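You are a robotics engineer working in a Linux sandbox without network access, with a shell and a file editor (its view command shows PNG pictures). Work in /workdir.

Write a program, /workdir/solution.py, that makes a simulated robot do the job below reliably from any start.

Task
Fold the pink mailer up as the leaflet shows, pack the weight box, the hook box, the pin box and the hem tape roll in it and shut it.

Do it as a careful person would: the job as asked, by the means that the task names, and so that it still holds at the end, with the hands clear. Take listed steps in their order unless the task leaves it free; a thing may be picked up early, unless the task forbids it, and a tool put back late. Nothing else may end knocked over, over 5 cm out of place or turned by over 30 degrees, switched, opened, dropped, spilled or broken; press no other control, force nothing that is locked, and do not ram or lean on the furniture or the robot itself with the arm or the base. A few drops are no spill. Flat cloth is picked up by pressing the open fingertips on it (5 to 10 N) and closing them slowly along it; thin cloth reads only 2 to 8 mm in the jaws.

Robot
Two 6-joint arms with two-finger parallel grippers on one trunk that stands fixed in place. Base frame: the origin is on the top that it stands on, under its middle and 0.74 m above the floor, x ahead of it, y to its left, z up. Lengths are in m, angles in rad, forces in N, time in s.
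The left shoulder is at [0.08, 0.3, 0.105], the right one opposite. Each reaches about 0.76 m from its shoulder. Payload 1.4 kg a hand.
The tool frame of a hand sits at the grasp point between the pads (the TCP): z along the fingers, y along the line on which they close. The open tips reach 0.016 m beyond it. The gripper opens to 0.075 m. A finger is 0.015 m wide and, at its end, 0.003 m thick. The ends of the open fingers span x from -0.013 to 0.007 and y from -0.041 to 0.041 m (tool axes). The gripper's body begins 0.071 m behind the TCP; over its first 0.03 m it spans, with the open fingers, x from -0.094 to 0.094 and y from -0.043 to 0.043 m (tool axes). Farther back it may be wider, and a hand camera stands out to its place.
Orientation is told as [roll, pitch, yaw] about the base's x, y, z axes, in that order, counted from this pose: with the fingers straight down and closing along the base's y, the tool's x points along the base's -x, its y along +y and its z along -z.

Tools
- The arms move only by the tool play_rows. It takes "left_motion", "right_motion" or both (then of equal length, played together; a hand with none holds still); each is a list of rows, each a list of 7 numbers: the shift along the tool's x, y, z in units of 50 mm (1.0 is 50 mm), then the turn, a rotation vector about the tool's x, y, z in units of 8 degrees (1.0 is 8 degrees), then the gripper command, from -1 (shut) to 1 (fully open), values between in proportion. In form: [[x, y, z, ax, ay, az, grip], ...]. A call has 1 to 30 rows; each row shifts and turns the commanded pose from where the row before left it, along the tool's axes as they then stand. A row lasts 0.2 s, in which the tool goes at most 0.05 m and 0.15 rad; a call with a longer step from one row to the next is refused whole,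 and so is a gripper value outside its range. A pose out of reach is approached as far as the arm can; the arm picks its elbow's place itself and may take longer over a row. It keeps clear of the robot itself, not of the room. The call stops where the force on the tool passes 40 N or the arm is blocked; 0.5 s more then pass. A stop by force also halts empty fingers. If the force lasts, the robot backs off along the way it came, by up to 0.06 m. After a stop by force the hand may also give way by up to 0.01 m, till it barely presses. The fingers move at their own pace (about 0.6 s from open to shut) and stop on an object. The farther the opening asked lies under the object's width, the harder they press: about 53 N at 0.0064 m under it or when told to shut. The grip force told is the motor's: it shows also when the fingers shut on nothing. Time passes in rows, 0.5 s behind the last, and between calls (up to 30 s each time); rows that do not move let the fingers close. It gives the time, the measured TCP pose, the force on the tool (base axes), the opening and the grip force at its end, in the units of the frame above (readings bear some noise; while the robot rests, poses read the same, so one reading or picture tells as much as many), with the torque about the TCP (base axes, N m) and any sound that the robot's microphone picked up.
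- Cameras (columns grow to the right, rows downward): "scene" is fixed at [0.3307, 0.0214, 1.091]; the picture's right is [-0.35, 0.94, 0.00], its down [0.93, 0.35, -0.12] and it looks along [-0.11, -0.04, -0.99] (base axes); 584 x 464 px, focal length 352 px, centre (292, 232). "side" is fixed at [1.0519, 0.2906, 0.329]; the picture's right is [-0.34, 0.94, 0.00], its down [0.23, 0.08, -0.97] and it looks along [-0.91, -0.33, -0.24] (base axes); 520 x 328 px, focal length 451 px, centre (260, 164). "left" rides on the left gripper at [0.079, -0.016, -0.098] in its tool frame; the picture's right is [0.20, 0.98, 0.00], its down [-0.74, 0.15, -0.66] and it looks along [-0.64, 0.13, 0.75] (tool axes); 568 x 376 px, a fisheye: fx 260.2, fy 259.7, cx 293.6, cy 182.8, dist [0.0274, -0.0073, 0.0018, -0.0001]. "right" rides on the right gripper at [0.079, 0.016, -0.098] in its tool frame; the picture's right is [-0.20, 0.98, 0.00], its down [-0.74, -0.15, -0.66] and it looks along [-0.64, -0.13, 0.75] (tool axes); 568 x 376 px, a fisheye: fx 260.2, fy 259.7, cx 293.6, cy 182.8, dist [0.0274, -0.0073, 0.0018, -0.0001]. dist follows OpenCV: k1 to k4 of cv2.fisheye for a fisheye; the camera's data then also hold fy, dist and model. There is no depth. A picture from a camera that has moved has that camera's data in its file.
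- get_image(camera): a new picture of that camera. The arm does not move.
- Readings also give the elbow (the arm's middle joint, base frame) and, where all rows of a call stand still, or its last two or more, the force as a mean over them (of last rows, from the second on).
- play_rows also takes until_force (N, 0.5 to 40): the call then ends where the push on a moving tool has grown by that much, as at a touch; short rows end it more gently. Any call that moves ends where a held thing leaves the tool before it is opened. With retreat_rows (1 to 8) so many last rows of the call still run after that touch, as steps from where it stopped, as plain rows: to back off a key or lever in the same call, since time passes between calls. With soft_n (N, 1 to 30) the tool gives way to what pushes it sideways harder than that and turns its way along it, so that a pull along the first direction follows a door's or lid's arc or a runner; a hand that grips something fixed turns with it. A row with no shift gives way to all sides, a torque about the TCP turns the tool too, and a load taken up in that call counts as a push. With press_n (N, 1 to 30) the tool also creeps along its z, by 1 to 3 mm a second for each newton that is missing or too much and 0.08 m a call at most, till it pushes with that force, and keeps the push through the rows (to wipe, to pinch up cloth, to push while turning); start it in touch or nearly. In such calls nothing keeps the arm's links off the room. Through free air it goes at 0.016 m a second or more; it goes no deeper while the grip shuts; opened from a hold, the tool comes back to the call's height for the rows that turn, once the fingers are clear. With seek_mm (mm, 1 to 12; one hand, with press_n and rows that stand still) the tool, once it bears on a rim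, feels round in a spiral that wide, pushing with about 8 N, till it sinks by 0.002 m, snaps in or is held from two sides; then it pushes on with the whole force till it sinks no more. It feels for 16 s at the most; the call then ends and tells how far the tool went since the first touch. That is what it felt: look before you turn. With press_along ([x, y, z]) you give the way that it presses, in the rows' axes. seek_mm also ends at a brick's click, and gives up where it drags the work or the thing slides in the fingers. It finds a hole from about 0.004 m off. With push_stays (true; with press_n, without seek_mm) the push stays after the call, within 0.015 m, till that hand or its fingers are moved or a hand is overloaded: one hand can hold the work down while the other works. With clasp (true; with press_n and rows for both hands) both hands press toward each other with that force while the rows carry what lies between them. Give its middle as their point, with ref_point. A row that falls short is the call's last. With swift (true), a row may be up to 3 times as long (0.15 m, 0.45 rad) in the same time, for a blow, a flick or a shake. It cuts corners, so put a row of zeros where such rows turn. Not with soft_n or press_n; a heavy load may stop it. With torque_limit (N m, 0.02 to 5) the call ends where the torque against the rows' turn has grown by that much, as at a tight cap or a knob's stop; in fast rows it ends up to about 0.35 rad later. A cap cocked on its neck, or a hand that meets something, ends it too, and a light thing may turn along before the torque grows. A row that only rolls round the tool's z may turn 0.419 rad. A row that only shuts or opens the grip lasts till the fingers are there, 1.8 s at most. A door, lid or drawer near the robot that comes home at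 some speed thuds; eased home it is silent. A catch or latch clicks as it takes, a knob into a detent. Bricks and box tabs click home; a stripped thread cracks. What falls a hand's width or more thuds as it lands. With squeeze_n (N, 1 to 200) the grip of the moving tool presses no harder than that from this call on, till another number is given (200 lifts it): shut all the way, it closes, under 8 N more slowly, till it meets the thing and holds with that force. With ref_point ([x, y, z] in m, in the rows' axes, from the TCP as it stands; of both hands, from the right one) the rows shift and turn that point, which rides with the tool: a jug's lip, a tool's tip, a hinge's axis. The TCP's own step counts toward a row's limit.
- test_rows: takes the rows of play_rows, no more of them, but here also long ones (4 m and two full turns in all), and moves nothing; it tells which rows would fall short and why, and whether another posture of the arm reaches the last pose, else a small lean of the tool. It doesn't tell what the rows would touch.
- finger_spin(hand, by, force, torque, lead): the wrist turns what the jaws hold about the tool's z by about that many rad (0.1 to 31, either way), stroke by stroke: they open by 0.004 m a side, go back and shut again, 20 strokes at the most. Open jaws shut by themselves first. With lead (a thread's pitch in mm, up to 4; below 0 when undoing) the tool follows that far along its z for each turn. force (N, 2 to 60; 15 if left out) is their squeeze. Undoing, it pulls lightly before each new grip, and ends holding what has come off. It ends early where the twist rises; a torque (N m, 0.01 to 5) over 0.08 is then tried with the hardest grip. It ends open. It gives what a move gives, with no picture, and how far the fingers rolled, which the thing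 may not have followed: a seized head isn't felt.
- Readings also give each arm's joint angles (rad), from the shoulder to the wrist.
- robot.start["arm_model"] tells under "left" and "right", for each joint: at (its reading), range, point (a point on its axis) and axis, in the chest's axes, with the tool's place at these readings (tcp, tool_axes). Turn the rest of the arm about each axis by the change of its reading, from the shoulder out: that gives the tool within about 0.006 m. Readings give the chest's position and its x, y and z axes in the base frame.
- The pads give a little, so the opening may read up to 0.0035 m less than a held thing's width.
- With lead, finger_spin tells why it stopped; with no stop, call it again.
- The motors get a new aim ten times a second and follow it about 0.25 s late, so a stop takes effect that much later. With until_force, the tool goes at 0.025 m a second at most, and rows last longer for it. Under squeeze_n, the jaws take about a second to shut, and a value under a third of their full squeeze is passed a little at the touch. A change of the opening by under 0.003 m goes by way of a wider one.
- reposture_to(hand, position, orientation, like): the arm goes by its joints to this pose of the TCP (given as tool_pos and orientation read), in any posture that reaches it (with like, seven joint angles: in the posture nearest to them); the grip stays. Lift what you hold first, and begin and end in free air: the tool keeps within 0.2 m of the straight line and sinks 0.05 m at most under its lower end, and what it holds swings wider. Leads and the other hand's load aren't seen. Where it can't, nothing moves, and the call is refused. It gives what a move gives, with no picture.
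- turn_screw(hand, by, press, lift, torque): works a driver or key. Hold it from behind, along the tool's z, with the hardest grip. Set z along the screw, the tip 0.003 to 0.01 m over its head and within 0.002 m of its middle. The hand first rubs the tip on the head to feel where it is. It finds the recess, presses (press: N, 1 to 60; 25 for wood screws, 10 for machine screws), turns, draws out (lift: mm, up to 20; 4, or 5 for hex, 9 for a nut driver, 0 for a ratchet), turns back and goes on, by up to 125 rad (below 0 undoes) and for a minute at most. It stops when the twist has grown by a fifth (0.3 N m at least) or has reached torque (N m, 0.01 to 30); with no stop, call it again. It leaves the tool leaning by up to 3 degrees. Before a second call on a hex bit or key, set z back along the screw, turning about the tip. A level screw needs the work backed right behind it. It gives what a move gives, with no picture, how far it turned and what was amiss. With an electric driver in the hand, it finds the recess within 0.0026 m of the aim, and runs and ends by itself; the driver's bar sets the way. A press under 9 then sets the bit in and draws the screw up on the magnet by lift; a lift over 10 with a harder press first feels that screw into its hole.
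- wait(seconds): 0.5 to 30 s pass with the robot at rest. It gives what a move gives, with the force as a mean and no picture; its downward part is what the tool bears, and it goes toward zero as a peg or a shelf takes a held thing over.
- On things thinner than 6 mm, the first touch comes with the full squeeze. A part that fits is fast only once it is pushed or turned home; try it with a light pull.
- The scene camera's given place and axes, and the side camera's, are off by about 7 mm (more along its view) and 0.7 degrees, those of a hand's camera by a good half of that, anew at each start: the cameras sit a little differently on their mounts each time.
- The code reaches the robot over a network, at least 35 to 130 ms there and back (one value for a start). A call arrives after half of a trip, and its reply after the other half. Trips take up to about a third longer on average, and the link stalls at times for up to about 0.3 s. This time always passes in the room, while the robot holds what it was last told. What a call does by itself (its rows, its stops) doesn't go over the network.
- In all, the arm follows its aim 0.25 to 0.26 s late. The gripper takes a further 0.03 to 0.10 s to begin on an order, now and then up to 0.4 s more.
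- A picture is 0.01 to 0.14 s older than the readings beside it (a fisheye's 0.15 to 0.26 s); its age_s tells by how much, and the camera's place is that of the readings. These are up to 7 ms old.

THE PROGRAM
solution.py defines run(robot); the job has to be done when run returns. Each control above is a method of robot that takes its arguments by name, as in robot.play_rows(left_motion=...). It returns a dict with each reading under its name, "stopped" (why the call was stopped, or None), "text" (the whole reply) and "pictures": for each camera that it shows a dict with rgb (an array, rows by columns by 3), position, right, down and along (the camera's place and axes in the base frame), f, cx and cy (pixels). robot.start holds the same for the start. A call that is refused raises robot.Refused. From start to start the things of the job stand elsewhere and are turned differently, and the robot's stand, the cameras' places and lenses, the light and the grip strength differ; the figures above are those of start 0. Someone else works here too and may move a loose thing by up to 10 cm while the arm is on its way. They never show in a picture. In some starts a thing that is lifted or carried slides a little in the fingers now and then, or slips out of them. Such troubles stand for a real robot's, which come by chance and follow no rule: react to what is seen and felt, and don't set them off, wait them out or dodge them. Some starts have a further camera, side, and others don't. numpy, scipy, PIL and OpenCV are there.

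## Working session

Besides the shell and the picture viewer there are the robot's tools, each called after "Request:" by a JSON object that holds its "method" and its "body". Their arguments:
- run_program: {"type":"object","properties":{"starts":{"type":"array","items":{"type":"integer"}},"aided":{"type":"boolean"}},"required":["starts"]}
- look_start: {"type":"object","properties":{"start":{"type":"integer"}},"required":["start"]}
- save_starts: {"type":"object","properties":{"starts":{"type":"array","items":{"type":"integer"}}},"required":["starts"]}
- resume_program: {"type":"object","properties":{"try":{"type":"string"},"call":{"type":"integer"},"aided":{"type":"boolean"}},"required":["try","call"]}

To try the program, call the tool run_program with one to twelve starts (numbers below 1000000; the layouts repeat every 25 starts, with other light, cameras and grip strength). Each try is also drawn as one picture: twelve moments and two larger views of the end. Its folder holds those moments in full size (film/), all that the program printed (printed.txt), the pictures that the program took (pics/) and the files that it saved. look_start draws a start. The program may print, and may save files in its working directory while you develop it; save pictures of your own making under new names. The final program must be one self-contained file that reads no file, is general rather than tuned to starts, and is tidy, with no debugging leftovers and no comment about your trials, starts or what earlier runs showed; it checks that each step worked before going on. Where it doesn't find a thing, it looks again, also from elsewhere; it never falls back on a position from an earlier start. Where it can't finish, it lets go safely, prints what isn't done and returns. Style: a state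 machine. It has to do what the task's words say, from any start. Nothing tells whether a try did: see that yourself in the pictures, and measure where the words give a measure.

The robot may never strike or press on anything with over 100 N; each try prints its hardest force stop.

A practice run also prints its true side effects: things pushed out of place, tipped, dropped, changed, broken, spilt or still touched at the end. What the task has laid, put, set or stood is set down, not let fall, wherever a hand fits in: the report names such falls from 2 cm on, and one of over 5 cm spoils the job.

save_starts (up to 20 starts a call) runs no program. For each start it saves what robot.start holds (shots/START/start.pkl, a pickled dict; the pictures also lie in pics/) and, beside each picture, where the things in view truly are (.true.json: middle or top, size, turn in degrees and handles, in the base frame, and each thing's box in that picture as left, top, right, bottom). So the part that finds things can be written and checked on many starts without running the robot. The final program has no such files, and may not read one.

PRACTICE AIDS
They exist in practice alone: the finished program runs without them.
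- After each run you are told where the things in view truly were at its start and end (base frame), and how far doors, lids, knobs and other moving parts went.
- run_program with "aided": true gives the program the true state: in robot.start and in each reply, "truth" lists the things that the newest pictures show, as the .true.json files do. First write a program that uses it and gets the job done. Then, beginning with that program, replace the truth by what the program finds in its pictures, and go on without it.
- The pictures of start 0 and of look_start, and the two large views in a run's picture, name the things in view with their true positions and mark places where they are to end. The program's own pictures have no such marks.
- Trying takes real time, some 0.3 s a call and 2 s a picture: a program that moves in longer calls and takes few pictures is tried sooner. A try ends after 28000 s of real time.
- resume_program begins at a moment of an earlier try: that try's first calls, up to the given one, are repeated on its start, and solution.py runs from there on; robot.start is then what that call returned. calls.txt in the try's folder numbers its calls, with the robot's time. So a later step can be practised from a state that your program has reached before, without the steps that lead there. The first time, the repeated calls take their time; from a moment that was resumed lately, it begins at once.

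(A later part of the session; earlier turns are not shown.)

```bash
cd /workdir/src; ls -la; wc -l [a-g]_*.py; cat mk.sh fk.sh oo.sh
```

```text
total 1252
drwxr-xr-x 2 agent agent   4096 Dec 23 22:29 .
drwxr-xr-x 9 agent agent   4096 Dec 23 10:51 ..
-rw-r--r-- 1 agent agent   2606 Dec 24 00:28 a_geometry.py
-rw-r--r-- 1 agent agent    832 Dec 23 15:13 ang.py
-rw-r--r-- 1 agent agent   7383 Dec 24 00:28 b_arm.py
-rw-r--r-- 1 agent agent   5982 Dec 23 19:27 c_mailer.py
-rw-r--r-- 1 agent agent 272086 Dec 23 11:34 calib.pkl
-rw-r--r-- 1 agent agent 615312 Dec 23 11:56 calib2.pkl
-rw-r--r-- 1 agent agent  81095 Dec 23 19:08 camposes.pkl
-rw-r--r-- 1 agent agent  14772 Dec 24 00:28 d_motion.py
-rw-r--r-- 1 agent agent  21598 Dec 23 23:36 d_sight.py
-rw-r--r-- 1 agent agent   6891 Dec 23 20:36 d_things.py
-rw-r--r-- 1 agent agent   5039 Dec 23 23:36 dev_job.py
-rw-r--r-- 1 agent agent   4929 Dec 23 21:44 dev_rig.py
-rw-r--r-- 1 agent agent   6334 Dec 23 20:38 e_plan.py
-rw-r--r-- 1 agent agent  15964 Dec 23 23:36 f_job.py
-rw-r--r-- 1 agent agent   4034 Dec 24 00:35 fake.py
-rwxr-xr-x 1 agent agent    547 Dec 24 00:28 fk.sh
-rw-r--r-- 1 agent agent  40065 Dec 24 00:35 g_job.py
-rw-r--r-- 1 agent agent    711 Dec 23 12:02 lg.py
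-rw-r--r-- 1 agent agent   1183 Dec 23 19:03 lib.py
-rwxr-xr-x 1 agent agent    825 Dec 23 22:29 mk.sh
-rwxr-xr-x 1 agent agent    279 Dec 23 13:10 o.sh
-rwxr-xr-x 1 agent agent    656 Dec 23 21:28 oo.sh
-rw-r--r-- 1 agent agent      0 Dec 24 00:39 out.txt
-rw-r--r-- 1 agent agent    785 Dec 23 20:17 pv.py
-rw-r--r-- 1 agent agent   1006 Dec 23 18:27 t.py
-rw-r--r-- 1 agent agent    520 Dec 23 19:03 t1.py
-rw-r--r-- 1 agent agent    776 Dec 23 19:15 t10.py
-rw-r--r-- 1 agent agent   1955 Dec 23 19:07 t2.py
-rw-r--r-- 1 agent agent    457 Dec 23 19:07 t3.py
-rw-r--r-- 1 agent agent   1970 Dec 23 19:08 t4.py
-rw-r--r-- 1 agent agent   2461 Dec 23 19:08 t5.py
-rw-r--r-- 1 agent agent   2008 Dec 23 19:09 t6.py
-rw-r--r-- 1 agent agent    756 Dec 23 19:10 t7.py
-rw-r--r-- 1 agent agent   1051 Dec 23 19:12 t8.py
-rw-r--r-- 1 agent agent   1193 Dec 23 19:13 t9.py
-rw-r--r-- 1 agent agent   2303 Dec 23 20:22 te.py
-rw-r--r-- 1 agent agent   1396 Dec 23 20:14 tl.py
-rw-r--r-- 1 agent agent   4593 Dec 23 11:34 v0.py
-rw-r--r-- 1 agent agent    693 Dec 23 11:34 v1.py
-rw-r--r-- 1 agent agent   1863 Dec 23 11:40 v2.py
-rw-r--r-- 1 agent agent   2034 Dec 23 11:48 v3.py
-rw-r--r-- 1 agent agent    219 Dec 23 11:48 v4.py
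-rw-r--r-- 1 agent agent   1780 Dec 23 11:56 v5.py
-rw-r--r-- 1 agent agent   1879 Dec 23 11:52 x1.py
-rw-r--r-- 1 agent agent   1258 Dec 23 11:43 x2.py
-rw-r--r-- 1 agent agent   1330 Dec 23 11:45 x3.py
-rw-r--r-- 1 agent agent     86 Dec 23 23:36 x4.py
-rw-r--r-- 1 agent agent     84 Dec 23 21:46 x5.py
-rw-r--r-- 1 agent agent    165 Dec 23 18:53 x6.py
-rw-r--r-- 1 agent agent    153 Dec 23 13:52 x7.py
   105 a_geometry.py
   148 b_arm.py
   135 c_mailer.py
   296 d_motion.py
   360 d_sight.py
   140 d_things.py
   128 e_plan.py
   304 f_job.py
   749 g_job.py
  2365 total
#!/bin/bash
# mk.sh xN.py [RUN CALL]...
cd /workdir/src; cat [a-z]_*.py dev_rig.py dev_job.py $1 > ../solution.py; shift
[ -n "$1" ] && python3 - "$@" >> ../solution.py <<'EOP'
import sys,pickle,glob,numpy as np
print('STATES = []')
for run,n in zip(sys.argv[1::2],sys.argv[2::2]):
    L=pickle.load(open(glob.glob(f'../runs/{run}*/log.pkl')[0],'rb')); e=[e for e in L if e['n']==int(n)][0]
    e['state']['job']['mailer']=[x for x in L if x['n']==int(n)+1][0]['state']['job']['mailer']
    lens={c:{**{k:np.asarray(v).tolist() for k,v in d.items() if k!='rgb'},'shape':list(np.shape(d['rgb']))} for c,d in L[0]['r']['pictures'].items()}
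    print('STATES.append(',repr({**e['state'],'lens':lens,'last':{k:np.asarray(v).tolist() for k,v in e['last'].items() if k!='arm_model'}}),')')
EOP
python3 -m py_compile ../solution.py
#!/bin/bash
# dry-run several starts, two at a time; show only what is odd
cd /workdir/src; printf '%s\n' "$@" | OMP_NUM_THREADS=1 xargs -P2 -I{} sh -c 'python3 fake.py {} > /tmp/fake_{}.txt 2>&1'
for n in "$@"; do awk '/^[a-z]/{s=$0} /FAKE|^  [a-z]|Error|line [0-9]|LEFT|robot time/{print "  " s ": " $0} /^   (station|stroke|hold|press|grip|backstop|way|carry|legs)/{c=($1=="station"||$1=="stroke")?$3:($1=="grip")?$(NF-2):$2; if (c>70+60*($1=="legs")) print "  " s ":" substr($0,1,60)}' /tmp/fake_$n.txt | sed -E 's/ +/ /g' | cut -c1-150; done
#!/bin/bash
# oo.sh RUN start... : compact out.txt
r=$1; shift
for n in "$@"; do echo "== $n"; cat /workdir/runs/${r}_start$n/out.txt | grep -vE "^   (stroke|press|way|legs|hold|grip|backstop|carry|seen)" | sed -E "s/ +/ /g; s/\[ /[/g; s/ \]/]/g; s/ t=[0-9]+\]/]/; s/ tilt 0//; s/([0-9])\.[0-9]?([] ])/\1\2/g; s/'[a-z]+': -?([0-9]|1[0-4])(, |\})/\2/g; s/\{(, )*/{/; s/(, )+/,/g; s/\{\} //; s/'//g" | grep -vE "^ \[[0-9]+\] (\{.*\} )?\[[-0-9,]+\] -?[0-9]+ (tilt 1 )?$" | awk '/^[a-z]/{printf "\n%s",$0;next} /^ @/{printf " @%s",$3;next} {printf " |%s",$0}' | sed -E 's/ +/ /g; s/fold (in|up) the //; s/station [0-9]+ /st /g' | cut -c1-${W:-600}; echo; done
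```

```bash
cd /workdir/src; cat a_geometry.py b_arm.py c_mailer.py
```

```text
"""Fold the pink mailer, pack the four sewing notions into it and shut it.

Lengths are in millimetres and converted only where the robot is called.
"""
import re
from contextlib import suppress

import cv2
import numpy as np
from scipy.spatial.transform import Rotation

SIDES = ('left', 'right')
OTHER = {'left': 'right', 'right': 'left'}
EX, EY, EZ = np.eye(3)
DOWN = np.diag([-1.0, 1.0, -1.0])


class Trouble(Exception):
    """A step could not be carried out."""


class Slipped(Trouble):
    """What a hand held has left it."""


# ---------------------------------------------------------------- geometry

def vec(*values):
    return np.array(values, float)


def unit(v):
    v = np.asarray(v, float)
    return v / np.linalg.norm(v)


def sind(degrees):
    return np.sin(np.radians(degrees))


def cosd(degrees):
    return np.cos(np.radians(degrees))


def wrap(degrees):
    return (degrees + 180) % 360 - 180


def turn(rotation_vector):
    return cv2.Rodrigues(np.asarray(rotation_vector, float))[0]


def turn_vector(matrix):
    return Rotation.from_matrix(matrix).as_rotvec()


def about(axis, degrees):
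    return turn(np.asarray(axis, float) * np.radians(degrees))


def about_axis(index, radians):
    """Rotations about the x, y or z axis for an array of angles."""
    radians = np.asarray(radians, float)
    i, j = (index + 1) % 3, (index + 2) % 3
    out = np.zeros(radians.shape + (3, 3))
    out[..., index, index] = 1
    out[..., i, i] = out[..., j, j] = np.cos(radians)
    out[..., j, i] = np.sin(radians)
    out[..., i, j] = -np.sin(radians)
    return out


def lean(heading, tilt, camera):
    """Tool axes with the fingers tilted from straight down toward a heading.

    Before the tilt, the hand's camera stands out toward the heading `camera`.
    """
    return about([sind(heading), -cosd(heading), 0], tilt) @ about(EZ, camera + 180) @ DOWN


class Frame:
    """A rigid placement: axes R and origin p."""

    def __init__(self, R=np.eye(3), p=(0, 0, 0)):
        self.R, self.p = np.array(R, float), np.array(p, float)

    @staticmethod
    def flat(x, y, yaw):
        return Frame(about(EZ, yaw), (x, y, 0))

    @property
    def yaw(self):
        return np.degrees(np.arctan2(self.R[1, 0], self.R[0, 0]))

    def __call__(self, points):
        return np.asarray(points, float) @ self.R.T + self.p

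    def __matmul__(self, other):
        return Frame(self.R @ other.R, self(other.p))

    def inverse(self):
        return Frame(self.R.T, -self.R.T @ self.p)

    def local(self, points):
        return (np.asarray(points, float) - self.p) @ self.R


# ---------------------------------------------------------------- the arms
# Joints: heading, shoulder, elbow, wrist pitch, wrist yaw, roll.

BASE = {'left': vec(60, 300, 0), 'right': vec(60, -300, 0)}
MIRROR = {'left': -1, 'right': 1}
SHOULDER = vec(20, 0, 105)
UPPER_ARM = 264.0
FOREARM = vec(-60, 0, 245)
WRIST = 74.0
HAND = vec(44, 0, 166)
LOW = vec(-2.1, -1.53, 0.04, -1.535, -1.535, -2.059)
HIGH = vec(2.1, 2.05, 3.05, 1.535, 1.535, 2.059)
STIFFNESS = vec(80, 80, 80, 10, 10, 10) * 1000
DRAG = np.radians([0.22, 0.5, 0.5, 0.4, 0.38, 0.4])
FULL_GAP = 75.0
TIP = vec(-1, 0, 16)
POST_RADIUS = 32.0
POST_APART, ARMS_APART = 11.0, 17.0
FEET = [(Frame(p=base), vec(-42, -99, -100), vec(42, 99, 57)) for base in BASE.values()]


def link_frames(side, joints):
    """Axes and origins of turret, upper arm, forearm, wrist and tool."""
    q = np.atleast_2d(joints)
    turret = about_axis(2, q[:, 0])
    upper, fore, wrist = (turret @ about_axis(1, q[:, 1:k].sum(1)) for k in (2, 3, 4))
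    tool = wrist @ about_axis(0, q[:, 4]) @ about_axis(2, q[:, 5])
    shoulder = BASE[side] + turret @ SHOULDER
    elbow = shoulder + upper[:, :, 2] * UPPER_ARM
    pitch = elbow + fore @ FOREARM
    tcp = pitch + wrist[:, :, 2] * WRIST + tool @ HAND
    return [(turret, shoulder), (upper, shoulder), (fore, elbow), (wrist, pitch), (tool, tcp)]


def tool_frame(side, joints):
    R, p = link_frames(side, joints)[-1]
    return Frame(R[0], p[0])


def joint_axes(side, joints):
    """For each posture, the direction of each joint's axis and a point on it, and the fingertips' place."""
    _, (upper, shoulder), (_, elbow), (wrist, pitch), (tool, tcp) = link_frames(side, joints)
    centre, level = pitch + wrist[:, :, 2] * WRIST, upper[:, :, 1]
    return (np.stack([0 * level + EZ, level, level, level, wrist[:, :, 0], tool[:, :, 2]], 1),
            np.stack([0 * level + BASE[side], shoulder, elbow, pitch, centre, centre], 1), tcp + tool @ TIP)


def tip_motion(side, joints):
    """For each posture, how the fingertips move with each joint (6 by 3)."""
    axes, places, tips = joint_axes(side, joints)
    return np.cross(axes, tips[:, None] - places)


def straining(side, joints, push):
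    """The joints to ask for so that the soft arm, held at these, pushes with a force."""
    return joints + np.reshape(tip_motion(side, joints) @ push / STIFFNESS, np.shape(joints))


def wrist_reach(joints):
    """How far out from the arm's foot the wrist's centre is."""
    q = np.cumsum(np.atleast_2d(joints)[:, 1:4], 1)
    return (SHOULDER[0] + UPPER_ARM * np.sin(q[:, 0]) + FOREARM[2] * np.sin(q[:, 1]) + FOREARM[0] * np.cos(q[:, 1])
            + WRIST * np.sin(q[:, 2]))


def solve_joints(side, R, p):
    """Joints for tool poses, and how far (rad) each posture is inside the limits."""
    R, p = np.reshape(R, (-1, 3, 3)), np.reshape(p, (-1, 3))
    centre = p - R @ HAND - BASE[side]
    heading = np.arctan2(centre[:, 1], centre[:, 0])
    local = about_axis(2, -heading) @ R
    pitch = np.arctan2(local[:, 0, 2], local[:, 2, 2])
    pitch = (pitch + 1) % (2 * np.pi) - 1
    yaw = -np.arcsin(np.clip(local[:, 1, 2], -1, 1))
    rest = about_axis(0, -yaw) @ about_axis(1, -pitch) @ local
    roll = np.arctan2(rest[:, 1, 0], rest[:, 0, 0])
    out = np.hypot(centre[:, 0], centre[:, 1]) - WRIST * np.sin(pitch) - SHOULDER[0]
    up = centre[:, 2] - WRIST * np.cos(pitch) - SHOULDER[2]
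    fore = np.linalg.norm(FOREARM)
    cosine = (out ** 2 + up ** 2 - UPPER_ARM ** 2 - fore ** 2) / (2 * UPPER_ARM * fore)
    bend = np.arccos(np.clip(cosine, -1, 1))
    shoulder = np.arctan2(out, up) - np.arctan2(fore * np.sin(bend), UPPER_ARM + fore * np.cos(bend))
    elbow = bend + np.arctan2(-FOREARM[0], FOREARM[2])
    q = np.column_stack([heading, shoulder, elbow, pitch - shoulder - elbow, yaw, roll])
    room = np.minimum(q - LOW, HIGH - q).min(1)
    return q, np.min([room, 2 * (0.97 - cosine), (np.hypot(centre[:, 0], centre[:, 1]) - 70) / 200], 0)


def finger_balls():
    balls = []
    for z, thick, back in ((13, 4, -8), (7, 5, -12), (0, 6, -19), (-8, 7, -27), (-17, 10, -36),
                           (-28, 14, -47), (-41, 19, -60), (-56, 26, -82)):
        r = thick / 2
        count = int(np.ceil((7 - back - thick) / max(1.3 * thick, 9))) + 1
        balls += [(x, r, z, r) for x in np.linspace(back + r, 7 - r, count)]
    return np.array(balls + [(-86, 9, -65, 9), (-86, 20, -65, 9), (-1, 20, -65, 8)], float)


FINGER = finger_balls()
PALM = np.array([(x, y, -83, 14) for x in (-81, -56, -31, -7) for y in (-30, 0, 30)]
                + [(-44, 0, -115, 31), (-44, 0, -148, 32), (-82, 0, -108, 17)], float)
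CAMERA = np.array([(x, 0.12 * x + 5, -118, 8) for x in (-2, 14, 30, 46, 62)] + [(86, 17, -110, 19)], float)
LINKS = [np.array(balls, float) for balls in (
    [(-20, 0, -80, 40), (-15, 0, -40, 40), (0, 18, 0, 38), (0, -18, 0, 38)],
    [(0, 0, z, 36) for z in (45, 90, 135, 180, 222)] + [(0, 16, 264, 38), (0, -16, 264, 38)],
    [(-40, 0, 25, 40)] + [(-60, 0, z, 33) for z in (60, 105, 150, 195)] + [(-60, 12, 245, 35), (-60, -12, 245, 35)],
    [(-20, 0, 35, 34), (-45, 0, 74, 35), (-5, 0, 70, 33)])]
FINGER_COUNT = 2 * len(FINGER)
HAND_COUNT = FINGER_COUNT + len(PALM) + len(CAMERA)
RADII = np.concatenate([part[:, 3] for part in [FINGER, FINGER, PALM, CAMERA] + LINKS])
MARGINS = np.concatenate([0.17 * (TIP[2] - FINGER[:, 2])] * 2 + [np.full(len(RADII) - FINGER_COUNT, 15.0)])
MOVING = np.r_[0:HAND_COUNT, HAND_COUNT + len(LINKS[0]):len(RADII)]
BEHIND_HAND = MOVING[HAND_COUNT:]
OUTER = np.flatnonzero(np.r_[np.tile(np.isin(FINGER[:, 2], (13, -17, -41, -56)), 2), np.ones(len(RADII) - FINGER_COUNT)])


def hand_balls(side, gaps):
    """Centres, in the tool's frame, of the balls that stand for a hand, for each finger gap."""
    finger = FINGER[:, :3] + np.reshape(gaps, (-1, 1, 1)) / 2 * EY
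    fixed = np.vstack([PALM[:, :3], CAMERA[:, :3] * [1, MIRROR[side], 1]])
    return np.concatenate([finger, finger * [1, -1, 1], np.broadcast_to(fixed, (len(finger),) + fixed.shape)], 1)


def arm_balls(side, joints, gaps):
    """Centres of the balls that stand for an arm, for each posture."""
    frames = link_frames(side, joints)
    parts = [hand_balls(side, gaps)] + [link[:, :3] for link in LINKS]
    return np.concatenate([part @ R.transpose(0, 2, 1) + p[:, None]
                           for part, (R, p) in zip(parts, frames[-1:] + frames[:-1])], 1)


def ball_gaps(a, a_radii, b, b_radii):
    """The least gap between two sets of balls, for each posture."""
    square = (a ** 2).sum(-1)[..., :, None] + (b ** 2).sum(-1)[..., None, :] - 2 * a @ np.swapaxes(b, -1, -2)
    return (np.sqrt(np.maximum(square, 0)) - a_radii[:, None] - b_radii).min((-1, -2))


def robot_gaps(balls, other_balls=None):
    """The least gap to the camera post, the arm's own turret and the other arm's postures."""
    balls, radii = balls[:, OUTER], RADII[OUTER]
    post = (np.hypot(balls[..., 0], balls[..., 1]) - radii - POST_RADIUS - POST_APART).min(-1)
    hand, turret = OUTER < HAND_COUNT, (OUTER >= HAND_COUNT) & (OUTER < HAND_COUNT + len(LINKS[0]) + len(LINKS[1]))
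    gaps = np.minimum(post, ball_gaps(balls[:, hand], radii[hand], balls[:, turret], radii[turret]))
    for other in () if other_balls is None else other_balls:
        gaps = np.minimum(gaps, ball_gaps(balls, radii, other[..., OUTER, :], radii) - ARMS_APART)
    return gaps


# ---------------------------------------------------------------- the mailer
# Its frame: the origin under the floor's middle, x along the front wall, y toward the lid.

CARD = 3.0
WALL_HEIGHT = 68.0
HALF_LENGTH, HALF_WIDTH = 98.0, 64.0
EAR_HINGE, WING_HINGE = 95.0, 87.0
TOP_HINGE, INNER_HINGE, FLAP_END = 163.5, 170.5, 233.0
LID_HINGE, TUCK_HINGE = 129.3, 254.0
END = {'left': -1, 'right': 1}


class Panel:
    """A piece of card: its outline on the flat blank and the crease that carries it."""

    def __init__(self, outline, parent=None, hinge=(0, 0), outward=(1, 0)):
        self.outline = np.column_stack([np.array(outline, float), np.full(len(outline), CARD / 2)])
        self.rim = np.vstack([np.linspace(a, b, int(np.linalg.norm(b - a) / 30) + 1, endpoint=False)
                              for a, b in zip(self.outline, np.roll(self.outline, -1, 0))])
        self.parent = parent
        self.hinge = vec(*hinge, CARD / 2)
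        self.outward = vec(*outward, 0)
        self.axis = np.cross(self.outward, EZ)
        self.low, self.high = self.outline.min(0) - EZ * CARD / 2, self.outline.max(0) + EZ * CARD / 2


def rectangle(x0, x1, y0, y1):
    return [(x0, y0), (x1, y0), (x1, y1), (x0, y1)]


def symmetric(half):
    return half + [(-x, y) for x, y in reversed(half)]


def cut_blank():
    panels = {
        'floor': Panel(rectangle(-HALF_LENGTH, HALF_LENGTH, -HALF_WIDTH, HALF_WIDTH)),
        'front wall': Panel(symmetric([(EAR_HINGE, -HALF_WIDTH), (EAR_HINGE, -128.5), (10.5, -128.5), (8.5, -122),
                                       (3.5, -118.5)]), 'floor', (0, -HALF_WIDTH), (0, -1)),
        'back wall': Panel(rectangle(-EAR_HINGE, EAR_HINGE, HALF_WIDTH, LID_HINGE),
                           'floor', (0, HALF_WIDTH), (0, 1)),
        'lid': Panel(rectangle(-WING_HINGE, WING_HINGE, LID_HINGE, TUCK_HINGE),
                     'back wall', (0, LID_HINGE), (0, 1)),
        'tuck flap': Panel(symmetric([(80, TUCK_HINGE), (80, 288), (77, 300), (69, 309), (57, 312)]),
                           'lid', (0, TUCK_HINGE), (0, 1)),
    }
    ear = [(EAR_HINGE, 67.5), (152, 67.5), (152, 111), (128, 126), (EAR_HINGE, 127)]
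    wing = [(WING_HINGE, 131), (97, 135), (107, 142), (118, 154), (137, 186), (137, 228), (WING_HINGE, 247)]
    for side, s in END.items():
        def add(name, outline, parent, hinge):
            panels[f'{side} {name}'] = Panel([(s * x, y) for x, y in outline], parent, (s * hinge, 0), (s, 0))
        add('front ear', [(x, -y) for x, y in ear], 'front wall', EAR_HINGE)
        add('back ear', ear, 'back wall', EAR_HINGE)
        add('outer wall', rectangle(HALF_LENGTH, TOP_HINGE, -66, 66), 'floor', HALF_LENGTH)
        add('wall top', rectangle(TOP_HINGE, INNER_HINGE, -62, 62), f'{side} outer wall', TOP_HINGE)
        add('inner wall', rectangle(INNER_HINGE, FLAP_END, -61.5, 61.5), f'{side} wall top', INNER_HINGE)
        add('lid wing', wing, 'lid', WING_HINGE)
    return panels


PANELS = cut_blank()
CREASES = list(PANELS)[1:]


def spring_back(peak):
    """The angle at which a crease comes to rest after a fold as far as `peak`."""
    return 0.55 * max(0.0, peak - 12)


def crease_torque(name, angle):
    """What it takes (N mm) to fold a crease this far for the first time."""
    panel = PANELS[name]
    pinched = 50 * max(0, angle - 134) if name in ('front wall', 'back wall') else 0
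    return 1.3 * np.ptp(panel.outline @ panel.axis) * np.radians(angle - spring_back(angle)) + pinched


class Mailer:
    """Where the mailer lies and how far (degrees) each crease is folded."""

    def __init__(self, frame, angles=None):
        self.frame = frame
        self.angles = {**dict.fromkeys(CREASES, 0.0), **(angles or {})}

    @staticmethod
    def of(values):
        return Mailer(Frame.flat(*values[:3]), dict(zip(CREASES, values[3:])))

    @property
    def values(self):
        return np.r_[self.frame.p[:2], self.frame.yaw, [self.angles[name] for name in CREASES]]

    def folded(self, angles):
        return Mailer(self.frame, {**self.angles, **angles})

    def panel_frames(self):
        """For each panel, the placement that takes its flat outline to where it is."""
        frames = {'floor': self.frame}
        for name in CREASES:
            panel = PANELS[name]
            R = about(panel.axis, self.angles[name])
            frames[name] = frames[panel.parent] @ Frame(R, panel.hinge - R @ panel.hinge)
        return frames

    def moved(self, frame):
        return Mailer(frame, self.angles)

    def balance(self):
        """The card's centre of mass."""
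        frames = self.panel_frames()
        return np.average([frames[name]((panel.low + panel.high) / 2) for name, panel in PANELS.items()], 0,
                          [np.prod(panel.high - panel.low) for panel in PANELS.values()])

    def rim_points(self):
        return np.vstack([frame(PANELS[name].rim) for name, frame in self.panel_frames().items()])

    def blocks(self, without=()):
        return [(frame, PANELS[name].low, PANELS[name].high)
                for name, frame in self.panel_frames().items() if name not in without]

    def halo(self, names, margin):
        frames = self.panel_frames()
        return [(frames[name], PANELS[name].low - margin, PANELS[name].high + margin) for name in names]


def block_gaps(balls, radii, blocks):
    """The least gap between balls and blocks (placement, low corner, high corner); below zero where they overlap."""
    points = np.ascontiguousarray(balls.reshape(-1, 3).T, np.float32)
    gaps = np.full(points.shape[1], np.inf, np.float32)
    for frame, low, high in blocks:
        middle, half = (high + low) / 2 + frame.p @ frame.R, (high - low) / 2
        beyond = np.abs(np.float32(frame.R.T) @ points - np.float32(middle)[:, None]) - np.float32(half)[:, None]
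        gaps = np.minimum(gaps, np.sqrt((np.maximum(beyond, 0) ** 2).sum(0)) + np.minimum(beyond.max(0), 0))
    return (gaps.reshape(balls.shape[:-1]) - radii).min(-1)
```

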